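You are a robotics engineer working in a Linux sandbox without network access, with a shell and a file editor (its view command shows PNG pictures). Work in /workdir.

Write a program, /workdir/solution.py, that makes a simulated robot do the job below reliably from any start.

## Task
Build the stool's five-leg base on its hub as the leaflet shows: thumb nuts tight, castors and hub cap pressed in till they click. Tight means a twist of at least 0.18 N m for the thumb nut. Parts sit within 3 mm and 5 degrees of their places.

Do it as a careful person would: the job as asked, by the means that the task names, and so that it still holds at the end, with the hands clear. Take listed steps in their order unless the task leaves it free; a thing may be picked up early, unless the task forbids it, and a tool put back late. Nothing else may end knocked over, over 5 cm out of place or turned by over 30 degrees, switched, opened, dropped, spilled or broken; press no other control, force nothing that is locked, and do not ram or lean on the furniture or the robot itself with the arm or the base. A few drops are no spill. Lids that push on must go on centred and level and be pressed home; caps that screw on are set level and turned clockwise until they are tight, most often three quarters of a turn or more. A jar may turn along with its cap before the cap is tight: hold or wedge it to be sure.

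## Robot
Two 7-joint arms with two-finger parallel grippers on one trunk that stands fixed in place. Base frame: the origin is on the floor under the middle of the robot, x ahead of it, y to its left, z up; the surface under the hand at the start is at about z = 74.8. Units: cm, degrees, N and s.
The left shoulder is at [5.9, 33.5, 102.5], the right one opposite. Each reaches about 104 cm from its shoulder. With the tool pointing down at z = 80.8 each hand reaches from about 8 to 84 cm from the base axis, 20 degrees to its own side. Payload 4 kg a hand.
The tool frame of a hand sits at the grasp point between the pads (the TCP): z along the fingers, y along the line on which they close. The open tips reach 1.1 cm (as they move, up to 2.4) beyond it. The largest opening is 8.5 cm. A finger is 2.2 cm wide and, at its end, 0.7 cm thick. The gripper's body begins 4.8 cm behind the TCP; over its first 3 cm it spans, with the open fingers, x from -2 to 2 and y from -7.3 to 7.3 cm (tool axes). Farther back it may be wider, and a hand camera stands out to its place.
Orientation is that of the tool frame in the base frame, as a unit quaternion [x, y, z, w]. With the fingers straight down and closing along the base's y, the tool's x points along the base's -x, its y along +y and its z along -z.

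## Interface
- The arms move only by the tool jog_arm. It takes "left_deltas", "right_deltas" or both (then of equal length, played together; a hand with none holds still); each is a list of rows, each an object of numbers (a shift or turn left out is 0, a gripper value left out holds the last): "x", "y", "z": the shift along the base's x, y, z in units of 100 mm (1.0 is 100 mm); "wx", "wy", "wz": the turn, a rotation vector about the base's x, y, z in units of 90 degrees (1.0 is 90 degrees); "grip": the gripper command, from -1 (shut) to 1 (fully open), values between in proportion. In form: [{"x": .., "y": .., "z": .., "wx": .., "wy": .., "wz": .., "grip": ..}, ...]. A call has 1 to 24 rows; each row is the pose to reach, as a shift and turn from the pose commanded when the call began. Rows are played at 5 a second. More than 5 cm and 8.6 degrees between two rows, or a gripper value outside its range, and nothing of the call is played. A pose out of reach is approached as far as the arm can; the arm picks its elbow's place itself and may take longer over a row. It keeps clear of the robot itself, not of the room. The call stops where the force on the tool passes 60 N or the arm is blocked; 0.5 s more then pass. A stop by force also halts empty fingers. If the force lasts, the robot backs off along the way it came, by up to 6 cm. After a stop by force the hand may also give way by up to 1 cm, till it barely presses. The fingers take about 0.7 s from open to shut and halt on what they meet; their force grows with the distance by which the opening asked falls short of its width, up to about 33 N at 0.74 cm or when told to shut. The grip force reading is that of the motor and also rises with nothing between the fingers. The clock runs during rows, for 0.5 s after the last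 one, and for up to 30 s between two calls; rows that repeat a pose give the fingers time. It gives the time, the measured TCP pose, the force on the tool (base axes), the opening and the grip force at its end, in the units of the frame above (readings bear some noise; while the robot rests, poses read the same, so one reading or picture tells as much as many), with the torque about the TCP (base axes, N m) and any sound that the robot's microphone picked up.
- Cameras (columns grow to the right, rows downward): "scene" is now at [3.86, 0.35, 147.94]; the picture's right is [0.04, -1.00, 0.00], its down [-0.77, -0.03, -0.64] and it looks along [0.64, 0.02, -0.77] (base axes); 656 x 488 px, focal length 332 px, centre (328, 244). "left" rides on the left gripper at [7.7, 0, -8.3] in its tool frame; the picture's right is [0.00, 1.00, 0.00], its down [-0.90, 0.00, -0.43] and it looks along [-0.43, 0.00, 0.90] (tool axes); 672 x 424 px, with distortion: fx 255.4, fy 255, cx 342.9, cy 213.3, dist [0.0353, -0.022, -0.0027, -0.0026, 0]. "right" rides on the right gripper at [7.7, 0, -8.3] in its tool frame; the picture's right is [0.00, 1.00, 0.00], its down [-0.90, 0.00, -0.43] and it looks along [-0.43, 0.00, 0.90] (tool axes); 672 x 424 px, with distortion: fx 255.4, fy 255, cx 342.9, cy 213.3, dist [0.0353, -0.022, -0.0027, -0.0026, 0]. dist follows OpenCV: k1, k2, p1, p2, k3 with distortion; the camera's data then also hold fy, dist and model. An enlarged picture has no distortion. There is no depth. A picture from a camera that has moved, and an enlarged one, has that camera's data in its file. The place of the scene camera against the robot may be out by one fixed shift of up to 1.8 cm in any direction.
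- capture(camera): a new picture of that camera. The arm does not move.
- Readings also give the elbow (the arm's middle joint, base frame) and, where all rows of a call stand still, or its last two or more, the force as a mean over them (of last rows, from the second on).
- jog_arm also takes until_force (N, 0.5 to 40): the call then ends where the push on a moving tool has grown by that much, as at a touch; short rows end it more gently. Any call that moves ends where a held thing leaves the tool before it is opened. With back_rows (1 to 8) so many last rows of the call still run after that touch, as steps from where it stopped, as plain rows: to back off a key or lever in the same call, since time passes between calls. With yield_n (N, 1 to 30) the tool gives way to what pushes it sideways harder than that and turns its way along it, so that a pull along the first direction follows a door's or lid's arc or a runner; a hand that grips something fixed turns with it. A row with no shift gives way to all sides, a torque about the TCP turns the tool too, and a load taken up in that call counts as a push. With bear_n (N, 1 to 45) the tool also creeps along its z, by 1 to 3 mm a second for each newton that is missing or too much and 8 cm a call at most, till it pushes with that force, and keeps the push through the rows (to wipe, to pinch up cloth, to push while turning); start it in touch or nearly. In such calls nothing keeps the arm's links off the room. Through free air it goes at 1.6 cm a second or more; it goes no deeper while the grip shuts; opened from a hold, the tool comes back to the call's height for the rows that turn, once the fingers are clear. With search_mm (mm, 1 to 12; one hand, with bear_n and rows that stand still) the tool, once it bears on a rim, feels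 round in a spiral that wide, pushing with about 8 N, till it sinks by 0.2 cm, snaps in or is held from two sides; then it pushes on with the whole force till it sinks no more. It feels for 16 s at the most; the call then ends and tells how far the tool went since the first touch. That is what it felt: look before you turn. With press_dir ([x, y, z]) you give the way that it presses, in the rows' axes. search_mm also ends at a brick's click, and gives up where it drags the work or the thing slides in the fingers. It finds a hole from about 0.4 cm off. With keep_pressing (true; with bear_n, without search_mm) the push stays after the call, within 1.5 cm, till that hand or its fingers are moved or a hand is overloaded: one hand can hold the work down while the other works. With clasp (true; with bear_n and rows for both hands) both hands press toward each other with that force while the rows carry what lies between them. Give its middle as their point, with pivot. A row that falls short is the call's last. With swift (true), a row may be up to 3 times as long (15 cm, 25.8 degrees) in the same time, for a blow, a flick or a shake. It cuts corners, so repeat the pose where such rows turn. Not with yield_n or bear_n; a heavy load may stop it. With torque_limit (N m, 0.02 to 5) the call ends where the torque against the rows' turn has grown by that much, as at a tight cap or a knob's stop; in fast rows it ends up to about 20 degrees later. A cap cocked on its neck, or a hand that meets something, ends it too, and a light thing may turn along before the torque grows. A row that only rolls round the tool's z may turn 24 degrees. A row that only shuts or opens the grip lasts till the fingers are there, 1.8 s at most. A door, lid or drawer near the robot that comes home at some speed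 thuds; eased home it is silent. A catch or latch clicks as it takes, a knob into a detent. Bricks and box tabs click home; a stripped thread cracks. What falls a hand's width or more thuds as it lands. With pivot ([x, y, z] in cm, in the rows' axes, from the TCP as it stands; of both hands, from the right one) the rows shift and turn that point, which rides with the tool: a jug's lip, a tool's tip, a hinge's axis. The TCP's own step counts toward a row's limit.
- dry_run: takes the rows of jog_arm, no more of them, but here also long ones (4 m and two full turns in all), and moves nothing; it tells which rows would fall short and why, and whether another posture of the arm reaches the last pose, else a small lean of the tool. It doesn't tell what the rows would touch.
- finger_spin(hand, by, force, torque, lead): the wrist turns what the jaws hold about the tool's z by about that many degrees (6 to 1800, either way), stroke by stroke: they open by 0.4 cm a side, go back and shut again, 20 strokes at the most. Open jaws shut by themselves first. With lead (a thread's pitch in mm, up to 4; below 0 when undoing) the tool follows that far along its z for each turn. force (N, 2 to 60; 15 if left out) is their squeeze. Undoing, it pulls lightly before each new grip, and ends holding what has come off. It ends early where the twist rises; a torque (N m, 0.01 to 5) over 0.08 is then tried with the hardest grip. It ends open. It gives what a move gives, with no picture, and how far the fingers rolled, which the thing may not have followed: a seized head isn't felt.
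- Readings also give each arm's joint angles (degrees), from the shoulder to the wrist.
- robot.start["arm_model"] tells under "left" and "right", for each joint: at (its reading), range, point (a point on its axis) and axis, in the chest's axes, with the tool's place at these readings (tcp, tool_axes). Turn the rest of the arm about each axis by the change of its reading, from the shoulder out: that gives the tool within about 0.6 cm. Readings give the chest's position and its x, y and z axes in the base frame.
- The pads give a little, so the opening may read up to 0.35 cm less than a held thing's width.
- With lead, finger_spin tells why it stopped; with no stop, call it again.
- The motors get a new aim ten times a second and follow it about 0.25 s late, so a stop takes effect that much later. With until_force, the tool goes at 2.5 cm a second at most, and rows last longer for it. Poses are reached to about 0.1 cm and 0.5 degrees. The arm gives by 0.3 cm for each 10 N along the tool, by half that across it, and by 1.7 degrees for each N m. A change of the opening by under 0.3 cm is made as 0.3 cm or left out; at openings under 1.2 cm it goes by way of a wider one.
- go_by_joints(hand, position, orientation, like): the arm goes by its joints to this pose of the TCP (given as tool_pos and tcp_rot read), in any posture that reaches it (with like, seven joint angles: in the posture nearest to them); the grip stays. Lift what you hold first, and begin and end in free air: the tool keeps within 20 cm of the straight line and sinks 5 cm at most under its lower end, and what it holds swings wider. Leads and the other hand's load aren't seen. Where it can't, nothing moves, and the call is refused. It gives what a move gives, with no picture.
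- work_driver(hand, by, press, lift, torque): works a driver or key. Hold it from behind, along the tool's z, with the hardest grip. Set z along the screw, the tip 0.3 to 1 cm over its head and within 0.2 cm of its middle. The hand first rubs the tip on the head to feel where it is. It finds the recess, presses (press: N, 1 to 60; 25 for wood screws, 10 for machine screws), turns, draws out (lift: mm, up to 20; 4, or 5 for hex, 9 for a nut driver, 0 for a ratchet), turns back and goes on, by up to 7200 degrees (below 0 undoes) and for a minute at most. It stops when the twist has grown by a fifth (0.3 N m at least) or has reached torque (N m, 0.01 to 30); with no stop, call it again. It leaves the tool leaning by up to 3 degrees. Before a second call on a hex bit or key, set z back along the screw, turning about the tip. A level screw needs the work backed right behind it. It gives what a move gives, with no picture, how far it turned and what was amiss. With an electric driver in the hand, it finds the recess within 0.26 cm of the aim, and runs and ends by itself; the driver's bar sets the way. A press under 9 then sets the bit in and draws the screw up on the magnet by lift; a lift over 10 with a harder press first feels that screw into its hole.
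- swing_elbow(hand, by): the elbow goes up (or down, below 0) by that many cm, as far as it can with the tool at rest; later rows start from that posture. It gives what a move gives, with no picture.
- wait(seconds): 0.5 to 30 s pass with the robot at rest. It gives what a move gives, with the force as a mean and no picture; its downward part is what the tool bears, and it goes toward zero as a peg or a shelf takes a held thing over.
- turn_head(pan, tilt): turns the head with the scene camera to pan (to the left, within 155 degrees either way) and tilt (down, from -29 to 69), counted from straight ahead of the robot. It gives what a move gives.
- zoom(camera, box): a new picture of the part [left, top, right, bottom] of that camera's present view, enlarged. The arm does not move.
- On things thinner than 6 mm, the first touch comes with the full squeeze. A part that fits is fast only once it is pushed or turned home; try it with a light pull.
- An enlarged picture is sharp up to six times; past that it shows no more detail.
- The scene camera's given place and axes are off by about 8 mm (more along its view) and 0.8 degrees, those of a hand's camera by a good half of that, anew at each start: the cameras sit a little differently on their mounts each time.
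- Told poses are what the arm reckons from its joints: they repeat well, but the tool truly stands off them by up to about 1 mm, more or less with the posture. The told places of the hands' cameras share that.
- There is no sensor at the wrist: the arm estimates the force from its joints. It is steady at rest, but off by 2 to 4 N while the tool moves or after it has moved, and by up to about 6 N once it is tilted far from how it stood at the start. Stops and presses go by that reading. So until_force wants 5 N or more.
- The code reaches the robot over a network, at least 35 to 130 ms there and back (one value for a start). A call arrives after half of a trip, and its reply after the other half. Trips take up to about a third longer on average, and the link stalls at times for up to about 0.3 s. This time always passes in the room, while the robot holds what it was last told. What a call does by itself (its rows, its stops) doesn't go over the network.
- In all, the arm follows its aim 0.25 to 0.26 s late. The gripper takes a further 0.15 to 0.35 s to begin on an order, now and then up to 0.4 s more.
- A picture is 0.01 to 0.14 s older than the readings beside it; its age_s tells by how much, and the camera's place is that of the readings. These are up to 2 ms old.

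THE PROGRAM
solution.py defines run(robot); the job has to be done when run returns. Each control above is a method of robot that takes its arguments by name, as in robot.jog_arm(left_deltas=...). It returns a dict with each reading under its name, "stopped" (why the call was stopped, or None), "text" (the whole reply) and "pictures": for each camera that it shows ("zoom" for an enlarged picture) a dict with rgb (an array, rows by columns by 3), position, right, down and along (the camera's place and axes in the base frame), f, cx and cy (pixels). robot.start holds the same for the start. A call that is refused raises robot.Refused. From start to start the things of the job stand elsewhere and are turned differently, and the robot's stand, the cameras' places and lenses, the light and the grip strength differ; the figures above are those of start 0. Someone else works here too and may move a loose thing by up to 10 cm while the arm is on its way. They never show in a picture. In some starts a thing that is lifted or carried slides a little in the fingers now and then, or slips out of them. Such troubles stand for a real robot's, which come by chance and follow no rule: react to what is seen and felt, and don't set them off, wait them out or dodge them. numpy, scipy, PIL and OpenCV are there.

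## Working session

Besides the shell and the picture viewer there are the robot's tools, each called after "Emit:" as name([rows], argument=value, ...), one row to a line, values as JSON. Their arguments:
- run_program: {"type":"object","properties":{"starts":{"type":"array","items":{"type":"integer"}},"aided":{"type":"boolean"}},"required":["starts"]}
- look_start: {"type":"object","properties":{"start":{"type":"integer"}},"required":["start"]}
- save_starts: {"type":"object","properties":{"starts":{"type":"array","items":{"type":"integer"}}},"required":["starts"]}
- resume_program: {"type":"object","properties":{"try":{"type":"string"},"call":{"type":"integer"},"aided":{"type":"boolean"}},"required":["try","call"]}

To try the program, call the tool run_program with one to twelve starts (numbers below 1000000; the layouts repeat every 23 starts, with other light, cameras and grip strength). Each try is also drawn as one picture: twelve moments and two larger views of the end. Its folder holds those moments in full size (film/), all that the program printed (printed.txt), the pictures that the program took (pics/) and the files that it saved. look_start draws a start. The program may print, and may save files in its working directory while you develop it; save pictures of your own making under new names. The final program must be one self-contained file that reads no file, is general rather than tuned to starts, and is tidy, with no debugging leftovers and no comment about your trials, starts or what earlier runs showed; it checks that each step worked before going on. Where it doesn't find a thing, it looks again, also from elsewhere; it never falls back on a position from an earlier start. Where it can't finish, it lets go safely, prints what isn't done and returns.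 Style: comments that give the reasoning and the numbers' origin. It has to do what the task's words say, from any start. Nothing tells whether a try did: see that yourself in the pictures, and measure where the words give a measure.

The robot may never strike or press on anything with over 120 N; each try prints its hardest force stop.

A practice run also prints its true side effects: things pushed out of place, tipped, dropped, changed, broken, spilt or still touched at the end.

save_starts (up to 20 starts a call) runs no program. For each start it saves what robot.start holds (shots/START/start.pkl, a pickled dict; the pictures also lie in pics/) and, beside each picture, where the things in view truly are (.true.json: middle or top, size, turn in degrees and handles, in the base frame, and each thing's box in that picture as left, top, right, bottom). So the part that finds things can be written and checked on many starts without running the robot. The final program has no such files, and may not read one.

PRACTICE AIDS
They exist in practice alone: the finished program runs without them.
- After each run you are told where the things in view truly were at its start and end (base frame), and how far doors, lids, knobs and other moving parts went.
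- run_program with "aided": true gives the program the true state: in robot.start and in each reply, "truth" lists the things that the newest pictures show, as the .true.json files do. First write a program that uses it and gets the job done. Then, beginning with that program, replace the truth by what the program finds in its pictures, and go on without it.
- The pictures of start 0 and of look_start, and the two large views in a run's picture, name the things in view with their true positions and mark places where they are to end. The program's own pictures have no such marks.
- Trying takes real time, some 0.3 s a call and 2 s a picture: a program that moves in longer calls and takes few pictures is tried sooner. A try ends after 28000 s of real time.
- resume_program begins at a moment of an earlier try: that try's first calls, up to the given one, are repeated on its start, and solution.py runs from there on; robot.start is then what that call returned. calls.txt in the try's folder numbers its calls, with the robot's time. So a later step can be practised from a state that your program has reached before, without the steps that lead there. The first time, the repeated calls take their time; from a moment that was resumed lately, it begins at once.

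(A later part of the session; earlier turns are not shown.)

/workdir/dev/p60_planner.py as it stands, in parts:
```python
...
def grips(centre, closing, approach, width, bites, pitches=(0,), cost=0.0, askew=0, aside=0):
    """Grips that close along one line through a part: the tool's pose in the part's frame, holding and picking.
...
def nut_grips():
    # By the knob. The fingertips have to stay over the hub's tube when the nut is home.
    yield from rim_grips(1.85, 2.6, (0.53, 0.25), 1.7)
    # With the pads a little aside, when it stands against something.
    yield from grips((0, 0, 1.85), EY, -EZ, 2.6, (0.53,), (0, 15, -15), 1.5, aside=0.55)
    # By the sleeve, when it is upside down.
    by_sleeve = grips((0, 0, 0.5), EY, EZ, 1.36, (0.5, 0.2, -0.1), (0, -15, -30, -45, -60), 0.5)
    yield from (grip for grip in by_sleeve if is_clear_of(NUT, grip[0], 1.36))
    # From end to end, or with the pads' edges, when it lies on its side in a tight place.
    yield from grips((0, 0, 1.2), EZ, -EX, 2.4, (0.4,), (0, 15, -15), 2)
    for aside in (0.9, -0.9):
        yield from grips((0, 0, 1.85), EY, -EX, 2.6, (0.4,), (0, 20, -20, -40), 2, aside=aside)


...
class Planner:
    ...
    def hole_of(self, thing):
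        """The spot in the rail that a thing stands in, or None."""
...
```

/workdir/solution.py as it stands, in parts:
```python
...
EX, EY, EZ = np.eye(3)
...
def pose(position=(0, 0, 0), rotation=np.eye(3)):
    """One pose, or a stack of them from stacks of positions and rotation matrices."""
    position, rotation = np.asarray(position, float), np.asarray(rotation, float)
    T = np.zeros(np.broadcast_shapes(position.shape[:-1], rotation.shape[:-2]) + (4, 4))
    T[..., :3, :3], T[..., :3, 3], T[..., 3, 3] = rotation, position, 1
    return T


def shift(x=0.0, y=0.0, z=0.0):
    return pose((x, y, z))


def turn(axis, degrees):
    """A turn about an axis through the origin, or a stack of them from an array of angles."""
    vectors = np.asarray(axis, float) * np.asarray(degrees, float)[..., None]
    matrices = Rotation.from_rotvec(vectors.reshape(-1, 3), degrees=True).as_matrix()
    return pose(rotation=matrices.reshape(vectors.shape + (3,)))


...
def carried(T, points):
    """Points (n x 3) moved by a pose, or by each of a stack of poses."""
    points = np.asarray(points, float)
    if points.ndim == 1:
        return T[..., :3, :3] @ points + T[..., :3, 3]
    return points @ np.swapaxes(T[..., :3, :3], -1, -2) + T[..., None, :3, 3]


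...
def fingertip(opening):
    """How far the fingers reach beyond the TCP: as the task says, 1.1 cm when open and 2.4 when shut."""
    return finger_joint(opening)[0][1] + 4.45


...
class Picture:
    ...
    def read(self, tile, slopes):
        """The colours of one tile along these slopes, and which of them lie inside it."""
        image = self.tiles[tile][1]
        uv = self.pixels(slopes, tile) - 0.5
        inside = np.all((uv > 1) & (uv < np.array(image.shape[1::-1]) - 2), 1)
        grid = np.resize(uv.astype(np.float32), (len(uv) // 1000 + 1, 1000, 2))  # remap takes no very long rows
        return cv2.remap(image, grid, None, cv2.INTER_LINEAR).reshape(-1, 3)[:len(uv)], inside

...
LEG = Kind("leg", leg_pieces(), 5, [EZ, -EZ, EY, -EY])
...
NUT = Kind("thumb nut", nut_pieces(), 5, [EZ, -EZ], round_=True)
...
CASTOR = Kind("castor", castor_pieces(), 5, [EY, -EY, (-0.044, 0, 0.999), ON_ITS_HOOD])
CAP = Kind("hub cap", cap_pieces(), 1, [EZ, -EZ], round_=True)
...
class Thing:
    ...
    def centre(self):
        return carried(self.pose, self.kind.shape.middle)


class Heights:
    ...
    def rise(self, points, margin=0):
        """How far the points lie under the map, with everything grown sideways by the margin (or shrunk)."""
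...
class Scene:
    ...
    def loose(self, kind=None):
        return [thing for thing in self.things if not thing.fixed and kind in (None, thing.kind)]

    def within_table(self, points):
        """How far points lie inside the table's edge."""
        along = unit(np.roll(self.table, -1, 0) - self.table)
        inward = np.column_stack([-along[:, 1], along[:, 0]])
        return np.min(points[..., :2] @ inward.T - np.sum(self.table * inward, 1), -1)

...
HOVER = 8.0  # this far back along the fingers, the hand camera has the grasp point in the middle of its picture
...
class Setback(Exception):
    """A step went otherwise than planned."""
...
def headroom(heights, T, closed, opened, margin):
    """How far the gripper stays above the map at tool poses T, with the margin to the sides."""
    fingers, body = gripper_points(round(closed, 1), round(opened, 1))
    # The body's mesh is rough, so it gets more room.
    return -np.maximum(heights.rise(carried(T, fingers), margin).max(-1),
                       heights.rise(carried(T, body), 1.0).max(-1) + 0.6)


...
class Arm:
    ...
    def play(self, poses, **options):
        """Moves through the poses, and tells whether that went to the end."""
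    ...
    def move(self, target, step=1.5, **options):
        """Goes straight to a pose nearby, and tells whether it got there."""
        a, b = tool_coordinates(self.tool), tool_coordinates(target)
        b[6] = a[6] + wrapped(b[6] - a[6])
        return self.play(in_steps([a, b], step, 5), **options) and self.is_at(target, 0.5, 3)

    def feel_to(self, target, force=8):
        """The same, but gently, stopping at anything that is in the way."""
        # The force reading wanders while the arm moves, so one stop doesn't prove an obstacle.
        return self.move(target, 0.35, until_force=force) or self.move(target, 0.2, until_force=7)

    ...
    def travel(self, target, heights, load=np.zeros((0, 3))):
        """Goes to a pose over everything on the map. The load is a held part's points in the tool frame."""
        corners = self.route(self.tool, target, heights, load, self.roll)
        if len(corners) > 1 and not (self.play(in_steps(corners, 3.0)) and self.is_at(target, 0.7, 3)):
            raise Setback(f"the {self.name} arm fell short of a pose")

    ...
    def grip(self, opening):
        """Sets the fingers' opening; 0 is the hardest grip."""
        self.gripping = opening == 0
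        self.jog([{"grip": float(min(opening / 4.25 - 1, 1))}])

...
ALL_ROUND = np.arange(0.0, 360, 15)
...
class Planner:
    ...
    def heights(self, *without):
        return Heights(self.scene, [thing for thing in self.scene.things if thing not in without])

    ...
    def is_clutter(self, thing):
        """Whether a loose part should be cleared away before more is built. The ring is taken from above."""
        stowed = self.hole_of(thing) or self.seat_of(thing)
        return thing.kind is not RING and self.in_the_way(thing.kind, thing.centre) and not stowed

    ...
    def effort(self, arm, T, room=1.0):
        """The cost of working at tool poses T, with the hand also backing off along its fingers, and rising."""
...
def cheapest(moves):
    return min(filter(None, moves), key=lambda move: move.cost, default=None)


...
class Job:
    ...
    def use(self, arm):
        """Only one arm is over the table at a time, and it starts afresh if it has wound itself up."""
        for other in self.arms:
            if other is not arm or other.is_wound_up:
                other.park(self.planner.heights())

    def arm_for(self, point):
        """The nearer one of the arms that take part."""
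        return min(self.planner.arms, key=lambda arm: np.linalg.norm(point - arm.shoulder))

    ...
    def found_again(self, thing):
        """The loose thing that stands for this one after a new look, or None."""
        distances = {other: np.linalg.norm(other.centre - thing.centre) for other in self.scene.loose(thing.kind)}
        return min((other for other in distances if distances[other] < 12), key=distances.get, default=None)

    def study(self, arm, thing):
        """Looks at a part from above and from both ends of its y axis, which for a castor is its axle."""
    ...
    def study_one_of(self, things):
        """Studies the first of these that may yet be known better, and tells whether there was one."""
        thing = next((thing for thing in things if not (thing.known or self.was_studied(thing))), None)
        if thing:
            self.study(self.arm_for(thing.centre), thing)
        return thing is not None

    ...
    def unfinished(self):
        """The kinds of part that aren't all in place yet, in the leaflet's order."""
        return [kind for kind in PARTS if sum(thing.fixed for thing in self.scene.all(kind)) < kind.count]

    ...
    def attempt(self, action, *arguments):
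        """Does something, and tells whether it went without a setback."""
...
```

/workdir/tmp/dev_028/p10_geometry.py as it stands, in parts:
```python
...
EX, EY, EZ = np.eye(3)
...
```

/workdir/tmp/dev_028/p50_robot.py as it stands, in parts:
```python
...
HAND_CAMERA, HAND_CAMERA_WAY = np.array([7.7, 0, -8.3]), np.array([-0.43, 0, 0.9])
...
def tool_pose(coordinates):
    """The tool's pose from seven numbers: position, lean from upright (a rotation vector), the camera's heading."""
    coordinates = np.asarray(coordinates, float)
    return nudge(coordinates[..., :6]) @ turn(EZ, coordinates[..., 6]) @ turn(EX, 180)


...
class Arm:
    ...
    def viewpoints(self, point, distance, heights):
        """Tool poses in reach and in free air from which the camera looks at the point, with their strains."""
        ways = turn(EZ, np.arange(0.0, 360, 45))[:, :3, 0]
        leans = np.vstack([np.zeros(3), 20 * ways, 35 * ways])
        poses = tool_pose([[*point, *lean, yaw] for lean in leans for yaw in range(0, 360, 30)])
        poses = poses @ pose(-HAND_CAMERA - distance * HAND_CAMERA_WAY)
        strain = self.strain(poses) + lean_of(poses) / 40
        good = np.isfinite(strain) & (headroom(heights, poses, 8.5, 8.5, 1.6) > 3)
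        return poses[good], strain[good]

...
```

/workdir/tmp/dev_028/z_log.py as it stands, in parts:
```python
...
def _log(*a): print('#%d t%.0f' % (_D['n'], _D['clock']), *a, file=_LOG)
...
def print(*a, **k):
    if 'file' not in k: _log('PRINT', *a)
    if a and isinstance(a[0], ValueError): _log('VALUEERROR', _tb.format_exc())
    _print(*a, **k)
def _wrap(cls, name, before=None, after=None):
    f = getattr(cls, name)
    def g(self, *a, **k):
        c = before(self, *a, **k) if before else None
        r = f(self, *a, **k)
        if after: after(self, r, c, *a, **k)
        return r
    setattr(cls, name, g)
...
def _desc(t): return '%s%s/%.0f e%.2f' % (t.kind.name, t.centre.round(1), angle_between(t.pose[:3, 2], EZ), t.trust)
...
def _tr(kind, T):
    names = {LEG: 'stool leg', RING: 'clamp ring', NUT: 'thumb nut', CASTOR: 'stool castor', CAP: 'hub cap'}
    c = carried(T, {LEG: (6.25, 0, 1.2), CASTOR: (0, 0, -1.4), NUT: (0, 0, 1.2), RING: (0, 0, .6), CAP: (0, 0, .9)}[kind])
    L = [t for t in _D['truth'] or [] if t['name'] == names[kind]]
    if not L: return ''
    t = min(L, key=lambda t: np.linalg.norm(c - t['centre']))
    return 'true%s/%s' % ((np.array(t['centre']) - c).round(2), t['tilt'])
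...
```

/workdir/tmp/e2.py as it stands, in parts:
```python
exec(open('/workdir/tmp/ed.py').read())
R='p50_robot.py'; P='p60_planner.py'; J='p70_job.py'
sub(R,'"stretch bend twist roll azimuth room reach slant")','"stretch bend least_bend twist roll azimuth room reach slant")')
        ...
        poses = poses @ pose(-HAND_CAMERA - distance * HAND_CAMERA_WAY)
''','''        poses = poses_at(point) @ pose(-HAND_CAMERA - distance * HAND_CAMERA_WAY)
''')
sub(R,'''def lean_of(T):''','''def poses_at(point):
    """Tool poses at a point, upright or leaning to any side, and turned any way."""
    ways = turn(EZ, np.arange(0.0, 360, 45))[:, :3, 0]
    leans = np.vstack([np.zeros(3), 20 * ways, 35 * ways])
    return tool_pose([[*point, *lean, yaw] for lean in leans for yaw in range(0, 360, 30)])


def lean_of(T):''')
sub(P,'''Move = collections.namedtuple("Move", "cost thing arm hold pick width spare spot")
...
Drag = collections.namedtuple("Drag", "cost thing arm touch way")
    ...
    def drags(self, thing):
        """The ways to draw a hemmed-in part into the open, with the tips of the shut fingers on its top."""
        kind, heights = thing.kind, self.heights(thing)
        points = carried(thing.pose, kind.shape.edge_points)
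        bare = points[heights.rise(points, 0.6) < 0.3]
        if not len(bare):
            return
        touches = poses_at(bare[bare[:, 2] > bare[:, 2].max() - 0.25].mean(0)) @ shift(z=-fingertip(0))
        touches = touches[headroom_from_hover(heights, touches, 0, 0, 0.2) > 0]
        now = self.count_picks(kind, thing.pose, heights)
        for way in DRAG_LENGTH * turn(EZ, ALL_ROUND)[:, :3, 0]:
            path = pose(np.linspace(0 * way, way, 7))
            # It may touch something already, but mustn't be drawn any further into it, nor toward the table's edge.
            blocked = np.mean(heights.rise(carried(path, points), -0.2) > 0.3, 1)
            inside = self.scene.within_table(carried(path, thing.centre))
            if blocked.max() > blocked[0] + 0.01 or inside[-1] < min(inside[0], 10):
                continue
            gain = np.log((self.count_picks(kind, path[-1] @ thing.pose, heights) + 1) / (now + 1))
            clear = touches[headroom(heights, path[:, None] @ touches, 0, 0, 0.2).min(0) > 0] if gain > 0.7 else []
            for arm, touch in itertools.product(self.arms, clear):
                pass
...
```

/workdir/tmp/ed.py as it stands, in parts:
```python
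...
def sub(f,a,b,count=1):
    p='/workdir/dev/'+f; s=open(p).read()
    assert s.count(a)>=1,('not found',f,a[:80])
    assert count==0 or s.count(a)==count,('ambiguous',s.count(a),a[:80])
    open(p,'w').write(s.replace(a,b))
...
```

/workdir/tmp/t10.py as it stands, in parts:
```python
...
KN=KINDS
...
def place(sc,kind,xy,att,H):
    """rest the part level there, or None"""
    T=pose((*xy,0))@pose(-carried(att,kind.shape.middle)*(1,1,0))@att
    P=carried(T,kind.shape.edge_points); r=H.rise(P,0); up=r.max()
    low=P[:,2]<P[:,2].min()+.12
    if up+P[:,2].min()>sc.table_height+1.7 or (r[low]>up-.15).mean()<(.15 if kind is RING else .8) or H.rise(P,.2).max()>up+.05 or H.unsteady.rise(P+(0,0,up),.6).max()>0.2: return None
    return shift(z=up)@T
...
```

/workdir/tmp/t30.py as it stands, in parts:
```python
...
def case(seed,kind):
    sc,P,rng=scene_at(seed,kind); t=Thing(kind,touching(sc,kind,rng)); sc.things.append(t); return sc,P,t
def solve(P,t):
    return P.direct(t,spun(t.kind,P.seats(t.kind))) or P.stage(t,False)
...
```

```bash
cd /workdir; python - <<'EOF'
s=open('tmp/e2.py').read()
a=s.index("        now = self.count_picks(kind, thing.pose, heights)\n        for way"); 
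s=s[:a]+'''        efforts = np.array([self.effort(arm, touches) for arm in self.arms])
        now = self.count_picks(kind, thing.pose, heights)
        for way in DRAG_LENGTH * turn(EZ, ALL_ROUND)[:, :3, 0]:
            path = pose(np.linspace(0 * way, way, 7))
            costs = np.where(headroom(heights, path[:, None] @ touches, 0, 0, 0.2).min(0) > 0, efforts, np.inf)
            # It may touch something already, but mustn't be drawn any further into it, nor toward the table's edge.
            blocked = np.mean(heights.rise(carried(path, points), -0.2) > 0.3, 1)
            inside = self.scene.within_table(carried(path, thing.centre))
            if np.isfinite(costs).any() and blocked.max() < blocked[0] + 0.01 and inside[-1] > min(inside[0], 10):
                gain = (self.count_picks(kind, path[-1] @ thing.pose, heights) + 1) / (now + 1)
                arm, touch = np.unravel_index(np.argmin(costs), costs.shape)
                if gain > 2:
                    yield Drag(costs.min() - np.log(gain), thing, self.arms[arm], touches[touch], way)
\'\'\')
sub(J,\'\'\'    def let_go_safely(self):\'\'\',\'\'\'    def drag_out(self, drag):
        """Draws a part over what it lies on. It may roll or tip instead, so it has to be studied afterward."""
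        arm, thing = drag.arm, drag.thing
        self.planner.shunned.append((arm, drag.touch))
        self.use(arm)
        arm.grip(0)
        arm.travel(drag.touch @ shift(z=-HOVER), self.planner.heights())
        arm.feel_to(drag.touch @ shift(z=-0.2))
        # The first rows stand still, for the push to build up. It is the least that the force reading can hold.
        path = pose(np.linspace(-0.4, 1, 20).clip(0)[:, None] * drag.way) @ arm.tool
        arm.play(path, bear_n=5, press_dir=[0, 0, -1])
        arm.move(arm.tool @ shift(z=-HOVER))
        arm.grip(8.5)
        thing.pose, thing.trust, thing.known = pose(drag.way) @ thing.pose, 0, False
        self.last_look, self.studied = None, []

    def let_go_safely(self):\'\'\')
sub(J,\'\'\'            # A part may only seem to be beyond help because its pose was misread.
            if self.study_one_of(thing for thing in loose if thing.kind is kind or self.planner.is_clutter(thing)):
                return
            self.planner.shunned.clear()
            raise Setback(f"there is no way to go on with the {kind.name}")
        if self\'\'\',\'\'\'            self.free_one_of([thing for thing in loose if thing.kind is kind or self.planner.is_clutter(thing)])
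        elif self\'\'\')
sub(J,\'\'\'    def step(self):\'\'\',\'\'\'    def free_one_of(self, things):
        """The last resort, when no part that matters now can be gripped."""
        # A part may only seem to be beyond help because its pose was misread.
        if self.study_one_of(things):
            return
        drag = cheapest(drag for thing in things for drag in self.planner.drags(thing))
        if drag is None:
            self.planner.shunned.clear()
            raise Setback(f"there is no way to go on with the {self.unfinished()[0].name}")
        self.setbacks += 1
        self.drag_out(drag)

    def step(self):\'\'\')
'''
open('tmp/e2.py','w').write(s)
EOF
python tmp/e2.py; cat >> dev/z_log.py <<'EOF'
_wrap(Job, 'drag_out', before=lambda s, d: _log('DRAG', d.arm.name, _desc(d.thing), d.way, 'c%.1f lean %.0f' % (d.cost, lean_of(d.touch)), d.touch[:3, 3], _tr(d.thing.kind, d.thing.pose)))
EOF
cat > tmp/h1.py <<'EOF'

def _harness(robot):
    job = Job(robot); job.attempt(job.get_ready, job.scene.bearing); P = job.planner
    rng = np.random.default_rng(1)
    for kind in (NUT, CASTOR, CAP, LEG, NUT, CASTOR):
        things = [t for t in job.scene.loose(kind) if np.linalg.norm(t.centre[:2]) < 75]
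        if not things: continue
        thing = things[rng.integers(len(things))]
        job.study(job.arm_for(thing.centre), thing); thing = job.found_again(thing)
        T0 = thing.pose.copy()
        P.count_picks = lambda k, T, h: 0 if np.allclose(T, T0) else 10 + rng.integers(5)
        d = cheapest(P.drags(thing))
        if not d: _log('no drag', _desc(thing)); continue
        c0 = thing.centre
        job.drag_out(d); job.study(d.arm, thing); t = job.found_again(thing)
        _log('RESULT', kind.name, 'asked', d.way, 'went', t and t.centre - c0, 'up', T0[2, :3], t and t.pose[2, :3])
_run = _harness
EOF
./mk.sh; cat tmp/h1.py >> solution.py; python -m py_compile solution.py
```

```text
2578 solution.py
unused local self lying
unused local self lift
unused local self lower
unused local self drive_home
unused local self let_go
unused local self attempt
```

Emit:
run_program(starts=[0,3], aided=true)

```text
start 0: the program ran to its end; ended at 645 s after 266 calls; force stops 0; side effects: none; picture: runs/032_start0/film.png
truly, at the start (base frame, cm): stool leg middle [46.6, 23.7, 75.2], turned 179.0 degrees; stool leg middle [35.6, 41.8, 75.2], turned -84.0 degrees; stool leg middle [48.9, 37.1, 75.2], turned -82.0 degrees; stool leg middle [56.9, 41.2, 75.2], turned -83.0 degrees; stool leg middle [74.1, 36.5, 75.2], turned 31.0 degrees; clamp ring middle [41.1, -34.4, 76.2], turned -70.0 degrees; thumb nut middle [70.1, -2.1, 75.2], turned 72.0 degrees; stool castor middle [62.6, -10.0, 76.2], turned 124.0 degrees; thumb nut middle [54.3, -30.2, 76.0], turned 26.0 degrees; stool castor middle [48.6, -15.0, 76.4], turned 178.0 degrees; thumb nut middle [56.9, -35.8, 76.0], turned -86.0 degrees; stool castor middle [56.6, 11.8, 77.4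], turned -139.0 degrees; thumb nut middle [80.4, -31.5, 75.2], turned 94.0 degrees; stool castor middle [56.6, -19.3, 78.1], turned -90.0 degrees; thumb nut middle [60.1, -43.9, 75.1], turned -52.0 degrees; stool castor middle [72.7, -22.9, 76.2], turned 70.0 degrees
truly, at the end (base frame, cm): stool leg middle [46.6, 23.7, 75.2], turned 179.0 degrees; stool leg middle [38.4, 41.1, 75.2], turned -85.0 degrees; stool leg middle [48.9, 37.1, 75.2], turned -82.0 degrees; stool leg middle [56.9, 41.2, 75.2], turned -83.0 degrees; stool leg middle [74.1, 36.5, 75.2], turned 31.0 degrees; clamp ring middle [41.1, -34.4, 76.2], turned -70.0 degrees; thumb nut middle [70.1, -2.1, 75.2], turned 72.0 degrees; stool castor middle [62.6, -10.0, 76.2], turned 124.0 degrees; thumb nut middle [56.9, -28.8, 76.0], turned 26.0 degrees; stool castor middle [48.6, -15.0, 76.4], turned 178.0 degrees; thumb nut middle [59.2, -33.9, 76.0], turned -87.0 degrees; stool castor middle [59.1, 13.2, 77.4], turned -139.0 degrees; thumb nut middle [80.4, -31.5, 75.2], turned 94.0 degrees; stool castor middle [55.1, -18.8, 78.1], turned -138.0 degrees; thumb nut middle [60.1, -43.9, 75.1], turned -52.0 degrees; stool castor middle [80.3, -23.2, 76.2], turned 70.0 degrees

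start 3: the program ran to its end; ended at 597 s after 258 calls; force stops 0; side effects: none; picture: runs/032_start3/film.png
truly, at the start (base frame, cm): stool leg middle [37.3, 27.7, 75.2], turned 92.0 degrees; stool leg middle [43.5, 33.4, 75.2], turned -86.0 degrees; stool leg middle [64.9, 46.6, 75.2], turned 104.0 degrees; stool leg middle [56.6, 28.9, 75.2], turned -35.0 degrees; stool leg middle [73.5, 34.0, 75.2], turned -90.0 degrees; clamp ring middle [42.2, -34.1, 76.2], turned -70.0 degrees; thumb nut middle [69.2, -30.2, 76.0], turned -108.0 degrees; stool castor middle [34.8, -15.6, 76.8], turned -127.0 degrees; thumb nut middle [68.4, -39.5, 76.0], turned 102.0 degrees; stool castor middle [41.5, 1.4, 77.4], turned -42.0 degrees; thumb nut middle [72.2, 3.5, 75.2], turned 101.0 degrees; stool castor middle [43.6, 10.8, 77.4], turned -78.0 degrees; thumb nut middle [81.1, -21.3, 75.2], turned -130.0 degrees; stool castor middle [65.1, -11.0, 76.2], turned -20.0 degrees; thumb nut middle [72.6, -16.4, 75.2], turned 81.0 degrees; stool castor middle [47.6, -9.9, 77.4], turned -124.0 degrees
truly, at the end (base frame, cm): stool leg middle [40.1, 27.8, 75.2], turned 94.0 degrees; stool leg middle [43.5, 33.4, 75.2], turned -86.0 degrees; stool leg middle [64.9, 46.6, 75.2], turned 104.0 degrees; stool leg middle [56.6, 28.9, 75.2], turned -35.0 degrees; stool leg middle [73.5, 34.0, 75.2], turned -90.0 degrees; clamp ring middle [42.2, -34.1, 76.2], turned -70.0 degrees; thumb nut middle [69.2, -30.2, 76.0], turned -108.0 degrees; stool castor middle [34.8, -15.6, 76.8], turned -127.0 degrees; thumb nut middle [68.4, -39.5, 76.0], turned 102.0 degrees; stool castor middle [41.5, 1.4, 77.4], turned -42.0 degrees; thumb nut middle [73.8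, 4.5, 75.1], turned 121.0 degrees; stool castor middle [45.6, 12.8, 77.4], turned -78.0 degrees; thumb nut middle [81.1, -21.3, 75.2], turned -130.0 degrees; stool castor middle [68.0, -11.0, 76.2], turned -20.0 degrees; thumb nut middle [72.6, -16.4, 75.2], turned 81.0 degrees; stool castor middle [47.6, -9.9, 77.4], turned -124.0 degrees
```

```bash
cd /workdir; for s in 0 3; do grep -E "DRAG|RESULT|no drag|PRINT|stopped" runs/032_start$s/log.txt | cut -c1-200; grep bear_n runs/032_start$s/calls.log | cut -c1-260; done
```

```text
#82 t170 DRAG right thumb nut[ 54.2 -30.3  76. ]/0 e0.79 [2.6 1.5 0. ] c-2.7 lean 0 [ 54.24 -30.35  79.59] true[ 0.06  0.15 -0.04]/0
#103 t229 RESULT thumb nut asked [2.6 1.5 0. ] went [2.58 1.41 0.01] up [-0.  0.  1.] [ 0. -0.  1.]
#116 t259 DRAG right castor[ 56.5 -19.4  78.2]/4 e0.78 [-0.78  2.9   0.  ] c-2.7 lean 0 [ 56.55 -19.59  83.92] true[ 0.06  0.21 -0.11]/4
#135 t311 RESULT castor asked [-0.78  2.9   0.  ] went [-1.53  0.49 -0.05] up [-0.06 -0.    1.  ] [-0.2   0.    0.98]
#147 t341 DRAG right hub cap[ 72.5 -12.1  75. ]/0 e0.89 [-2.9   0.78  0.  ] c-2.5 lean 20 [ 71.64 -12.1   78.06] 
#165 t387 RESULT hub cap asked [-2.9   0.78  0.  ] went [-0.5   0.08  0.03] up [-0. -0.  1.] [0.   0.02 1.  ]
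#179 t419 DRAG left leg[35.6 41.7 75.2]/0 e0.90 [ 2.9  -0.78  0.  ] c-2.5 lean 0 [35.59 41.35 78.83] true[ 0.05  0.06 -0.05]/0
#200 t478 RESULT leg asked [ 2.9  -0.78  0.  ] went [ 2.81 -0.75 -0.  ] up [ 0. -0.  1.] [0.   0.01 1.  ]
#215 t516 DRAG right thumb nut[ 56.9 -35.9  76.1]/1 e0.77 [2.12 2.12 0.  ] c-2.7 lean 0 [ 56.85 -35.94  79.6 ] true[ 0.04  0.14 -0.06]/0
#234 t565 RESULT thumb nut asked [2.12 2.12 0.  ] went [2.26 1.92 0.01] up [ 0.01 -0.01  1.  ] [-0.  0.  1.]
#248 t597 DRAG left castor[56.5 11.7 77.4]/90 e0.76 [2.6 1.5 0. ] c-2.7 lean 0 [55.73 12.51 81.96] true[ 0.16  0.19 -0.05]/90
#266 t645 RESULT castor asked [2.6 1.5 0. ] went [2.54 1.37 0.  ] up [-0.01  1.    0.  ] [-0.01  1.    0.01]
87 t193 jog_arm right 20 {'bear_n': 5, 'press_dir': [0, 0, -1]} p[57.01, -28.81, 79.58] F[-2.6, -2.4, 3.3] T[0.26, -0.11, -0.13] w0.0 q[0, 44, -7, 92, 7, 45, -10]  
120 t277 jog_arm right 20 {'bear_n': 5, 'press_dir': [0, 0, -1]} p[56.1, -16.52, 84.42] F[0.6, -3.3, 5.6] T[0.52, -0.09, -0.01] w0.0 q[13, 41, -8, 86, 7, 52, -24]  
152 t362 jog_arm right 20 {'bear_n': 5, 'press_dir': [0, 0, -1]} p[68.73, -11.23, 77.78] F[-1.6, -0.5, 2.8] T[0.31, -0.12, 0.02] w0.0 q[20, 53, -4, 80, 22, 30, -40]  
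186 t453 jog_arm left 20 {'bear_n': 5, 'press_dir': [0, 0, -1]} p[38.4, 40.58, 78.74] F[-1.8, 1.3, 4.3] T[-0.09, 0.21, -0.22] w0.0 q[-8, 30, 7, 127, -10, 23, 113]  
220 t539 jog_arm right 20 {'bear_n': 5, 'press_dir': [0, 0, -1]} p[59.19, -34.01, 79.58] F[-1.3, -3.9, 5.1] T[0.29, 0.0, -0.12] w0.0 q[-10, 47, -14, 87, 14, 48, -10]  
252 t617 jog_arm left 20 {'bear_n': 5, 'press_dir': [0, 0, -1]} p[58.31, 13.81, 81.93] F[-2.9, 0.4, 5.4] T[0.01, -0.1, -0.17] w0.0 q[16, 47, -7, 80, 6, 54, 96]  
#85 t182 DRAG left thumb nut[72.3  3.5 75.2]/1 e0.76 [2.6 1.5 0. ] c-2.5 lean 20 [71.72  4.12 78.63] true[-0.08 -0.04 -0.03]/0
#102 t223 RESULT thumb nut asked [2.6 1.5 0. ] went [2.   1.42 0.06] up [-0.01 -0.02  1.  ] [-1.    0.09  0.  ]
#114 t248 DRAG left castor[43.6 10.7 77.5]/90 e0.75 [2.12 2.12 0.  ] c-2.7 lean 0 [42.66 10.35 81.95] true[-0.08  0.22 -0.06]/90
#132 t295 RESULT castor asked [2.12 2.12 0.  ] went [ 2.05  2.09 -0.01] up [ 0.    1.   -0.01] [-0.  1. -0.]
#147 t334 DRAG right hub cap[ 58.3 -43.7  75.1]/1 e0.86 [ 2.9  -0.78  0.  ] c-2.7 lean 0 [ 58.26 -43.7   78.3 ] 
#167 t386 RESULT hub cap asked [ 2.9  -0.78  0.  ] went [ 2.85 -0.77  0.01] up [-0.01 -0.02  1.  ] [-0.01 -0.02  1.  ]
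#180 t416 DRAG left leg[37.3 27.7 75.2]/0 e0.88 [3. 0. 0.] c-2.6 lean 0 [37.31 28.09 78.77] true[-0.03  0.01  0.  ]/0
#199 t465 RESULT leg asked [3. 0. 0.] went [2.8  0.02 0.02] up [ 0. -0.  1.] [ 0.   -0.02  1.  ]
#209 t485 DRAG left thumb nut[74.3  4.9 75.3]/90 e0.86 [-1.5 -2.6  0. ] c-2.5 lean 20 [74.12  5.94 78.76] true[-0.07 -0.05  0.05]/90
#224 t516 RESULT thumb nut asked [-1.5 -2.6  0. ] went [-0.39 -0.47 -0.08] up [-0.86  0.5  -0.  ] [-0.89  0.19  0.42]
#240 t553 DRAG right castor[ 65.3 -11.   76.3]/90 e0.79 [3. 0. 0.] c-2.7 lean 0 [65.77 -9.98 80.82] true[-0.29  0.06 -0.09]/90
#258 t597 RESULT castor asked [3. 0. 0.] went [ 2.9   0.03 -0.01] up [ 0.   -1.    0.01] [-0.   -1.    0.01]
89 t200 jog_arm left 20 {'bear_n': 5, 'press_dir': [0, 0, -1]} p[74.5, 5.77, 79.04] F[1.7, 1.0, 4.2] T[-0.06, 0.16, -0.04] w0.0 q[16, 60, -4, 59, -8, 43, -13]  
118 t267 jog_arm left 20 {'bear_n': 5, 'press_dir': [0, 0, -1]} p[44.72, 12.3, 81.96] F[-1.9, -1.6, 5.6] T[-0.07, -0.15, -0.01] w0.0 q[13, 37, -23, 105, 20, 42, 74]  
152 t355 jog_arm right 20 {'bear_n': 5, 'press_dir': [0, 0, -1]} p[61.09, -44.37, 78.28] F[-2.8, 1.1, 5.4] T[0.09, -0.13, -0.01] w0.0 q[-21, 52, -17, 80, 18, 51, -1]  
185 t438 jog_arm left 20 {'bear_n': 5, 'press_dir': [0, 0, -1]} p[40.27, 28.08, 78.77] F[-1.7, 1.2, 6.4] T[-0.28, 0.14, -0.1] w0.0 q[-3, 32, -15, 124, 18, 25, 94]  
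213 t501 jog_arm left 20 {'bear_n': 5, 'press_dir': [0, 0, -1]} p[72.57, 3.38, 78.2] F[-0.9, 0.4, -0.9] T[0.12, 0.16, 0.09] w0.0 q[25, 60, 11, 62, -26, 43, -4]  
244 t572 jog_arm right 20 {'bear_n': 5, 'press_dir': [0, 0, -1]} p[68.54, -9.81, 80.78] F[-3.3, -0.1, 7.0] T[0.0, -0.23, 0.09] w0.0 q[11, 65, -28, 47, 26, 73, 58]  
```

```bash
cd /workdir; cat > tmp/e3.py <<'EOF'
exec(open('/workdir/tmp/ed.py').read())
R='p50_robot.py'; P='p60_planner.py'; J='p70_job.py'
sub(R,'''        poses = poses_at(point) @ pose(-HAND_CAMERA - distance * HAND_CAMERA_WAY)
''','''        ways = turn(EZ, np.arange(0.0, 360, 45))[:, :3, 0]
        leans = np.vstack([np.zeros(3), 20 * ways, 35 * ways])
        poses = tool_pose([[*point, *lean, yaw] for lean in leans for yaw in range(0, 360, 30)])
        poses = poses @ pose(-HAND_CAMERA - distance * HAND_CAMERA_WAY)
''')
sub(R,'''def poses_at(point):
    """Tool poses at a point, upright or leaning to any side, and turned any way."""
    ways = turn(EZ, np.arange(0.0, 360, 45))[:, :3, 0]
    leans = np.vstack([np.zeros(3), 20 * ways, 35 * ways])
    return tool_pose([[*point, *lean, yaw] for lean in leans for yaw in range(0, 360, 30)])


''','')
sub(P,'''        touches = poses_at(bare[bare[:, 2] > bare[:, 2].max() - 0.25].mean(0)) @ shift(z=-fingertip(0))
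''','''        # The hand leans only about the line between the pads, so that it is their rubber that touches.
        attitudes = turn(EZ, ALL_ROUND[:, None]) @ turn(EY, 180 + np.arange(-30.0, 31, 15))
        top = bare[bare[:, 2] > bare[:, 2].max() - 0.25].mean(0)
        touches = pose(top) @ attitudes.reshape(-1, 4, 4) @ shift(z=-fingertip(0))
''')
sub(J,'bear_n=5,','bear_n=6,')
sub(J,"It is the least that the force reading can hold.","Less than 6 N would drown in the reading's error.")
EOF
python tmp/e3.py
python - <<'EOF'
s=open('/workdir/tmp/h1.py').read()
s=s.replace("        d = cheapest(P.drags(thing))\n","        want = rng.choice([15, 15, 30]); P.effort = lambda arm, T, room=1.0: Planner.effort(P, arm, T) + 50 * (abs(lean_of(T) - want) > 1)\n        d = cheapest(P.drags(thing))\n").replace("(NUT, CASTOR, CAP, LEG, NUT, CASTOR)","(NUT, CASTOR, CAP, LEG, NUT, CAP, NUT, CASTOR)").replace("job.scene.loose(kind) if np","job.scene.loose(kind) if not P.hole_of(t) and np")
open('/workdir/tmp/h1.py','w').write(s)
EOF
./mk.sh; cat tmp/h1.py >> solution.py; python -m py_compile solution.py
```

```text
2577 solution.py
unused local self lying
unused local self lift
unused local self lower
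unused local self drive_home
unused local self let_go
unused local self attempt
```

Emit:
run_program(starts=[0,3], aided=true)

```text
start 0: the program ran to its end; ended at 813 s after 332 calls; force stops 0; side effects: none; picture: runs/033_start0/film.png
truly, at the start (base frame, cm): stool leg middle [46.6, 23.7, 75.2], turned 179.0 degrees; stool leg middle [35.6, 41.8, 75.2], turned -84.0 degrees; stool leg middle [48.9, 37.1, 75.2], turned -82.0 degrees; stool leg middle [56.9, 41.2, 75.2], turned -83.0 degrees; stool leg middle [74.1, 36.5, 75.2], turned 31.0 degrees; clamp ring middle [41.1, -34.4, 76.2], turned -70.0 degrees; thumb nut middle [70.1, -2.1, 75.2], turned 72.0 degrees; stool castor middle [62.6, -10.0, 76.2], turned 124.0 degrees; thumb nut middle [54.3, -30.2, 76.0], turned 26.0 degrees; stool castor middle [48.6, -15.0, 76.4], turned 178.0 degrees; thumb nut middle [56.9, -35.8, 76.0], turned -86.0 degrees; stool castor middle [56.6, 11.8, 77.4], turned -139.0 degrees; thumb nut middle [80.4, -31.5, 75.2], turned 94.0 degrees; stool castor middle [56.6, -19.3, 78.1], turned -90.0 degrees; thumb nut middle [60.1, -43.9, 75.1], turned -52.0 degrees; stool castor middle [72.7, -22.9, 76.2], turned 70.0 degrees
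truly, at the end (base frame, cm): stool leg middle [46.6, 23.7, 75.2], turned 179.0 degrees; stool leg middle [35.6, 41.8, 75.2], turned -84.0 degrees; stool leg middle [51.5, 38.6, 75.2], turned -84.0 degrees; stool leg middle [56.9, 41.2, 75.2], turned -83.0 degrees; stool leg middle [74.1, 36.5, 75.2], turned 31.0 degrees; clamp ring middle [41.1, -34.4, 76.2], turned -70.0 degrees; thumb nut middle [70.1, -2.1, 75.2], turned 72.0 degrees; stool castor middle [62.6, -10.0, 76.2], turned 124.0 degrees; thumb nut middle [63.1, -33.7, 76.0], turned 30.0 degrees; stool castor middle [47.8, -15.0, 76.2], turned -166.0 degrees; thumb nut middle [39.9, -42.6, 75.2], turned 115.0 degrees; stool castor middle [56.7, 12.0, 77.4], turned -147.0 degrees; thumb nut middle [80.4, -31.5, 75.2], turned 94.0 degrees; stool castor middle [56.6, -19.3, 78.1], turned -90.0 degrees; thumb nut middle [60.3, -43.7, 75.1], turned -52.0 degrees; stool castor middle [72.7, -22.9, 76.2], turned 70.0 degrees

start 3: the program ran to its end; ended at 790 s after 328 calls; force stops 0; side effects: none; picture: runs/033_start3/film.png
truly, at the start (base frame, cm): stool leg middle [37.3, 27.7, 75.2], turned 92.0 degrees; stool leg middle [43.5, 33.4, 75.2], turned -86.0 degrees; stool leg middle [64.9, 46.6, 75.2], turned 104.0 degrees; stool leg middle [56.6, 28.9, 75.2], turned -35.0 degrees; stool leg middle [73.5, 34.0, 75.2], turned -90.0 degrees; clamp ring middle [42.2, -34.1, 76.2], turned -70.0 degrees; thumb nut middle [69.2, -30.2, 76.0], turned -108.0 degrees; stool castor middle [34.8, -15.6, 76.8], turned -127.0 degrees; thumb nut middle [68.4, -39.5, 76.0], turned 102.0 degrees; stool castor middle [41.5, 1.4, 77.4], turned -42.0 degrees; thumb nut middle [72.2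, 3.5, 75.2], turned 101.0 degrees; stool castor middle [43.6, 10.8, 77.4], turned -78.0 degrees; thumb nut middle [81.1, -21.3, 75.2], turned -130.0 degrees; stool castor middle [65.1, -11.0, 76.2], turned -20.0 degrees; thumb nut middle [72.6, -16.4, 75.2], turned 81.0 degrees; stool castor middle [47.6, -9.9, 77.4], turned -124.0 degrees
truly, at the end (base frame, cm): stool leg middle [37.3, 27.7, 75.2], turned 92.0 degrees; stool leg middle [43.5, 33.4, 75.2], turned -86.0 degrees; stool leg middle [64.9, 46.6, 75.2], turned 104.0 degrees; stool leg middle [57.2, 28.7, 75.2], turned -36.0 degrees; stool leg middle [73.5, 34.0, 75.2], turned -90.0 degrees; clamp ring middle [42.2, -34.1, 76.2], turned -70.0 degrees; thumb nut middle [69.2, -30.2, 76.0], turned -108.0 degrees; stool castor middle [34.8, -15.6, 76.8], turned -127.0 degrees; thumb nut middle [68.4, -39.5, 76.0], turned 102.0 degrees; stool castor middle [41.5, 1.4, 77.4], turned -42.0 degrees; thumb nut middle [74.5, 5.3, 75.3], turned 165.0 degrees; stool castor middle [42.4, 14.7, 77.4], turned -78.0 degrees; thumb nut middle [81.1, -21.3, 75.2], turned -130.0 degrees; stool castor middle [65.1, -11.0, 76.2], turned -20.0 degrees; thumb nut middle [75.5, -15.8, 75.2], turned 81.0 degrees; stool castor middle [47.6, -9.9, 77.4], turned -124.0 degrees
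```

```bash
cd /workdir; for s in 0 3; do grep -E "DRAG|RESULT|no drag|PRINT|stopped" runs/033_start$s/log.txt | cut -c1-200; grep bear_n runs/033_start$s/calls.log | cut -c60-160; done
```

```text
#82 t171 DRAG right thumb nut[ 54.2 -30.3  76.1]/1 e0.52 [2.9  0.78 0.  ] c-2.6 lean 15 [ 53.94 -29.8   79.59] true[ 2.66 -5.45 -0.12]/0
#101 t221 RESULT thumb nut asked [2.9  0.78 0.  ] went [ 2.63 -5.57 -0.03] up [-0.01 -0.01  1.  ] [0.01 0.01 1.  ]
#114 t251 DRAG left castor[ 48.5 -15.   76.5]/71 e0.75 [-3.  0.  0.] c-2.6 lean 15 [ 49.02 -12.52  81.78] true[ 0.25  0.04 -0.09]/71
#134 t310 RESULT castor asked [-3.  0.  0.] went [-0.79  0.01 -0.24] up [-0.09  0.94  0.33] [-0.  1. -0.]
#150 t350 DRAG right hub cap[ 72.5 -12.1  75. ]/1 e0.87 [1.5 2.6 0. ] c-2.6 lean 15 [ 71.93 -11.76  78.19] 
#167 t388 RESULT hub cap asked [1.5 2.6 0. ] went [1.39 2.39 0.02] up [-0.    0.02  1.  ] [-0.02  0.01  1.  ]
#181 t420 DRAG left leg[48.9 37.  75.3]/1 e0.89 [2.6 1.5 0. ] c-2.1 lean 30 [49.57 37.7  78.55] true[-0.04  0.05 -0.1 ]/0
#203 t483 RESULT leg asked [2.6 1.5 0. ] went [ 2.57  1.44 -0.02] up [0.   0.02 1.  ] [0. 0. 1.]
#217 t517 DRAG right thumb nut[ 56.9 -35.9  76.1]/1 e0.75 [3. 0. 0.] c-2.1 lean 30 [ 57.47 -34.87  79.31] true[ 0.03  0.11 -0.09]/0
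#236 t568 RESULT thumb nut asked [3. 0. 0.] went [6.16 2.13 0.  ] up [0.01 0.   1.  ] [ 0. -0.  1.]
#248 t599 DRAG right hub cap[73.9 -9.7 75.1]/1 e0.85 [-2.6  1.5  0. ] c-2.1 lean 30 [ 73.56 -10.84  77.98] 
#268 t652 RESULT hub cap asked [-2.6  1.5  0. ] went [-2.31  1.6  -0.01] up [-0.01 -0.01  1.  ] [-0.   -0.01  1.  ]
#280 t680 DRAG right thumb nut[ 60.  -44.   75.2]/65 e0.83 [1.5 2.6 0. ] c-2.1 lean 30 [ 60.39 -43.27  78.91] true[ 0.06  0.09 -0.14]/65
#299 t729 RESULT thumb nut asked [1.5 2.6 0. ] went [ 0.19  0.21 -0.03] up [-0.76 -0.49  0.43] [-0.91 -0.02  0.42]
#313 t762 DRAG left castor[56.5 11.7 77.5]/90 e0.77 [2.6 1.5 0. ] c-2.6 lean 15 [56.02 13.03 81.92] true[ 0.14  0.17 -0.08]/90
#332 t813 RESULT castor asked [2.6 1.5 0. ] went [0.06 0.23 0.04] up [-0.    1.    0.01] [-0.  1. -0.]
-1]} p[56.84, -28.95, 77.4] F[-8.0, -1.9, 5.8] T[0.17, -0.55, -0.04] w0.0 q[23, 45, 16, 99, 5, 33, -7
-1]} p[46.17, -12.43, 80.94] F[1.7, 0.5, 1.6] T[0.03, 0.22, 0.03] w0.0 q[30, 56, -23, 68, 5, 59, 89] 
 -1]} p[73.6, -9.35, 78.48] F[-2.4, -4.0, 4.0] T[0.3, -0.35, -0.13] w0.0 q[27, 64, 7, 50, 7, 58, -58]
-1]} p[52.18, 39.17, 78.95] F[-1.3, 0.1, 6.9] T[-0.23, -0.1, 0.11] w0.0 q[-8, 56, 23, 79, -36, 79, -1
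 -1]} p[60.5, -34.77, 77.4] F[-8.1, 1.3, 6.6] T[-0.42, 0.1, -0.06] w0.0 q[9, 63, -3, 61, 26, 78, 39] 
 -1]} p[71.29, -9.57, 78.51] F[4.8, -3.4, 5.0] T[0.45, 0.18, 0.05] w0.0 q[10, 59, 4, 67, -43, 49, -85
 -1]} p[62.05, -40.53, 76.81] F[1.4, 0.2, -1.7] T[-0.03, 0.15, -0.08] w0.0 q[5, 64, 0, 59, 24, 76, 45
-1]} p[58.75, 14.56, 81.88] F[0.0, 1.1, 5.4] T[0.07, 0.04, -0.03] w0.0 q[0, 52, -21, 75, 2, 60, 104] 
#81 t168 DRAG right thumb nut[ 72.8 -16.4  75.3]/0 e0.79 [2.9  0.78 0.  ] c-2.6 lean 15 [ 72.23 -16.09  78.73] true[-0.17  0.01 -0.07]/0
#98 t208 RESULT thumb nut asked [2.9  0.78 0.  ] went [ 2.88  0.55 -0.01] up [ 0. -0.  1.] [ 0.   -0.01  1.  ]
#113 t244 DRAG left castor[43.6 10.7 77.4]/90 e0.74 [-2.6  1.5  0. ] c-2.1 lean 30 [43.24 11.52 81.61] true[-0.08  0.21 -0.04]/90
#136 t314 RESULT castor asked [-2.6  1.5  0. ] went [-2.52  1.59  0.  ] up [-0.  1. -0.] [-0.01  1.    0.  ]
#151 t357 DRAG right hub cap[ 58.3 -43.7  75. ]/1 e0.86 [-2.6 -1.5  0. ] c-2.6 lean 15 [ 58.12 -43.14  78.21] 
#168 t396 RESULT hub cap asked [-2.6 -1.5  0. ] went [-2.13 -1.29 -0.01] up [-0.01  0.    1.  ] [0.01 0.01 1.  ]
#182 t435 DRAG left leg[56.7 28.9 75.2]/0 e0.94 [2.6 1.5 0. ] c-2.1 lean 30 [57.62 29.76 78.48] true[-0.09 -0.05 -0.03]/0
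#203 t492 RESULT leg asked [2.6 1.5 0. ] went [ 0.56 -0.2  -0.  ] up [0. 0. 1.] [0.   0.01 1.  ]
#215 t515 DRAG left thumb nut[72.3  3.5 75.2]/1 e0.78 [0. 3. 0.] c-2.1 lean 30 [71.13  3.22 78.44] true[-0.09 -0.05 -0.02]/0
#233 t559 RESULT thumb nut asked [0. 3. 0.] went [ 0.75  1.32 -0.08] up [-0.01  0.01  1.  ] [-0.85 -0.3   0.43]
#248 t594 DRAG right hub cap[ 56.2 -45.   75. ]/0 e0.86 [2.12 2.12 0.  ] c-2.6 lean 15 [ 55.74 -45.47  78.2 ] 
#267 t643 RESULT hub cap asked [2.12 2.12 0.  ] went [2.13 2.12 0.04] up [0.01 0.   1.  ] [ 0. -0.  1.]
#280 t675 DRAG left thumb nut[73.   4.9 75.2]/65 e0.87 [3. 0. 0.] c-2.1 lean 30 [71.8   4.97 78.85] true[-0.14  0.03 -0.07]/64
#297 t714 RESULT thumb nut asked [3. 0. 0.] went [1.55 0.46 0.1 ] up [-0.64 -0.64  0.43] [-0.7  -0.72  0.  ]
#309 t742 DRAG left castor[41.1 12.3 77.4]/91 e0.74 [1.5 2.6 0. ] c-2.1 lean 30 [39.29 11.03 81.58] true[-0.07  0.13 -0.01]/90
#328 t790 RESULT castor asked [1.5 2.6 0. ] went [1.31 2.4  0.02] up [ 0.01  1.   -0.01] [-0.01  1.    0.01]
-1]} p[75.0, -15.2, 78.96] F[-2.0, 0.1, 5.1] T[-0.04, 0.03, 0.06] w0.0 q[18, 62, -2, 52, 16, 56, -57]
-1]} p[41.01, 13.2, 82.22] F[3.7, -1.1, 4.9] T[-0.05, 0.32, -0.05] w0.0 q[11, 38, 3, 109, -39, 52, -3
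 -1]} p[55.58, -44.36, 78.48] F[1.5, 1.2, 5.0] T[0.19, -0.23, -0.02] w0.0 q[0, 43, 6, 100, 18, 33, -8
-1]} p[60.23, 31.4, 77.64] F[0.7, 1.3, 0.2] T[-0.3, 0.13, 0.02] w0.0 q[-4, 62, 17, 63, -36, 81, -32] 
-1]} p[71.0, 6.28, 78.32] F[1.8, -1.2, -0.2] T[0.25, 0.12, 0.05] w0.0 q[35, 56, 7, 75, 31, 32, 108]  
 -1]} p[57.82, -43.46, 78.48] F[-3.2, -2.0, 6.2] T[0.04, -0.23, -0.04] w0.0 q[-43, 52, -40, 96, 30, 3
-1]} p[74.75, 4.7, 79.23] F[-1.8, -0.5, 6.4] T[-0.04, 0.04, -0.03] w0.0 q[44, 62, 29, 64, -6, 35, -45
-1]} p[40.44, 13.37, 82.2] F[-1.3, -2.1, 5.3] T[-0.06, -0.07, 0.06] w0.0 q[37, 37, -21, 117, 58, 52, 
```

```bash
cd /workdir; cat > tmp/e4.py <<'EOF'
exec(open('/workdir/tmp/ed.py').read())
R='p50_robot.py'; P='p60_planner.py'; J='p70_job.py'
sub(P,'''    # From end to end, or with the pads' edges, when it lies on its side in a tight place.
    yield from grips((0, 0, 1.2), EZ, -EX, 2.4, (0.4,), (0, 15, -15), 2)
    for aside in (0.9, -0.9):
''','''    # From end to end, by the faces of the knob's rim, or with the pads' edges, when it lies in a tight place.
    yield from grips((0, 0, 1.2), EZ, -EX, 2.4, (0.4,), (0, 15, -15), 2)
    yield from grips((0, 0, 1.8), EZ, -EX, 1.21, (-0.8,), cost=4)
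    for aside in (0.9, -0.9):
        yield from grips((0, 0, 1.2), EZ, -EX, 2.4, (0.4,), cost=4, aside=aside)
''')
EOF
python tmp/e4.py; cat > tmp/t32.py <<'EOF'
exec(open('/workdir/tmp/t30.py').read().split("if __name__=='__main__' and len(sys.argv)>3")[0])
kind=KN[sys.argv[1]]
def two(s):
    sc,P,t=case(s,kind); m=solve(P,t); t0=time.time(); d=cheapest(P.drags(t)); dt=time.time()-t0
    then=None
    if d and not m: t.pose=pose(d.way)@t.pose; then=solve(P,t) is not None
    return '%3d up %s move %s  drag %s %.0fs'%(s,t.pose[2,:3].round(1),m and 'c%.0f w%.1f+%.1f lean %.0f'%(m.cost,m.width,m.spare,lean_of(m.pick)),d and 'c%.1f lean %.0f %s then %s'%(d.cost,lean_of(d.touch),d.way.round(1),then),dt)
from multiprocessing import Pool
for l in Pool(2).imap(two,map(int,sys.argv[2:])): print(l)
EOF
python tmp/t32.py "thumb nut" 1 2 4 28 30 31 33 45 49 50 55 58 60 66 68 74 80 96 105 119
```

```text
  1 up [1. 0. 0.] move c13 w1.2+1.3 lean 30  drag c-2.8 lean 0 [-0. -3.  0.] then None 4s
  2 up [0.9 0.  0.4] move c13 w1.2+2.0 lean 38  drag c-2.3 lean 0 [-0.8 -2.9  0. ] then None 3s
  4 up [0.9 0.  0.4] move c16 w1.2+0.6 lean 25  drag c-0.9 lean 30 [2.9 0.8 0. ] then None 1s
 28 up [1. 0. 0.] move c14 w1.2+0.8 lean 30  drag c-2.9 lean 0 [0.8 2.9 0. ] then None 3s
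 30 up [0.9 0.  0.4] move c13 w1.2+1.3 lean 38  drag None 0s
 31 up [1. 0. 0.] move c13 w1.2+0.8 lean 15  drag c-2.2 lean 15 [-2.6  1.5  0. ] then None 2s
 33 up [0.9 0.  0.4] move None  drag c-3.7 lean 0 [3. 0. 0.] then True 2s
 45 up [0.9 0.  0.4] move None  drag c-3.4 lean 0 [3. 0. 0.] then True 3s
 49 up [ 0.  0. -1.] move None  drag c-6.0 lean 15 [2.9 0.8 0. ] then True 6s
 50 up [0.9 0.  0.4] move c12 w1.2+2.0 lean 29  drag c-2.9 lean 0 [ 0.8 -2.9  0. ] then None 2s
 55 up [0.9 0.  0.4] move c14 w1.2+2.0 lean 50  drag c-2.1 lean 0 [-2.6  1.5  0. ] then None 2s
 58 up [0.9 0.  0.4] move c12 w1.2+2.0 lean 29  drag c-2.6 lean 0 [ 1.5 -2.6  0. ] then None 4s
 60 up [ 0.  0. -1.] move None  drag c-4.3 lean 30 [-1.5  2.6  0. ] then True 2s
 66 up [ 0.  0. -1.] move None  drag c-4.1 lean 30 [1.5 2.6 0. ] then True 4s
 68 up [0.9 0.  0.4] move None  drag c-4.1 lean 0 [2.9 0.8 0. ] then True 3s
 74 up [1. 0. 0.] move c13 w2.4+0.8 lean 0  drag c-2.4 lean 15 [1.5 2.6 0. ] then None 3s
 80 up [0.9 0.  0.4] move c13 w1.2+2.0 lean 38  drag c-2.7 lean 0 [ 0.8 -2.9  0. ] then None 3s
 96 up [ 0.  0. -1.] move None  drag c-6.0 lean 15 [ 0.8 -2.9  0. ] then True 6s
105 up [1. 0. 0.] move c14 w1.2+0.8 lean 30  drag c-2.7 lean 0 [0. 3. 0.] then None 3s
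119 up [0.9 0.  0.4] move c13 w1.2+1.3 lean 38  drag c-1.8 lean 0 [-2.1 -2.1  0. ] then None 2s
```

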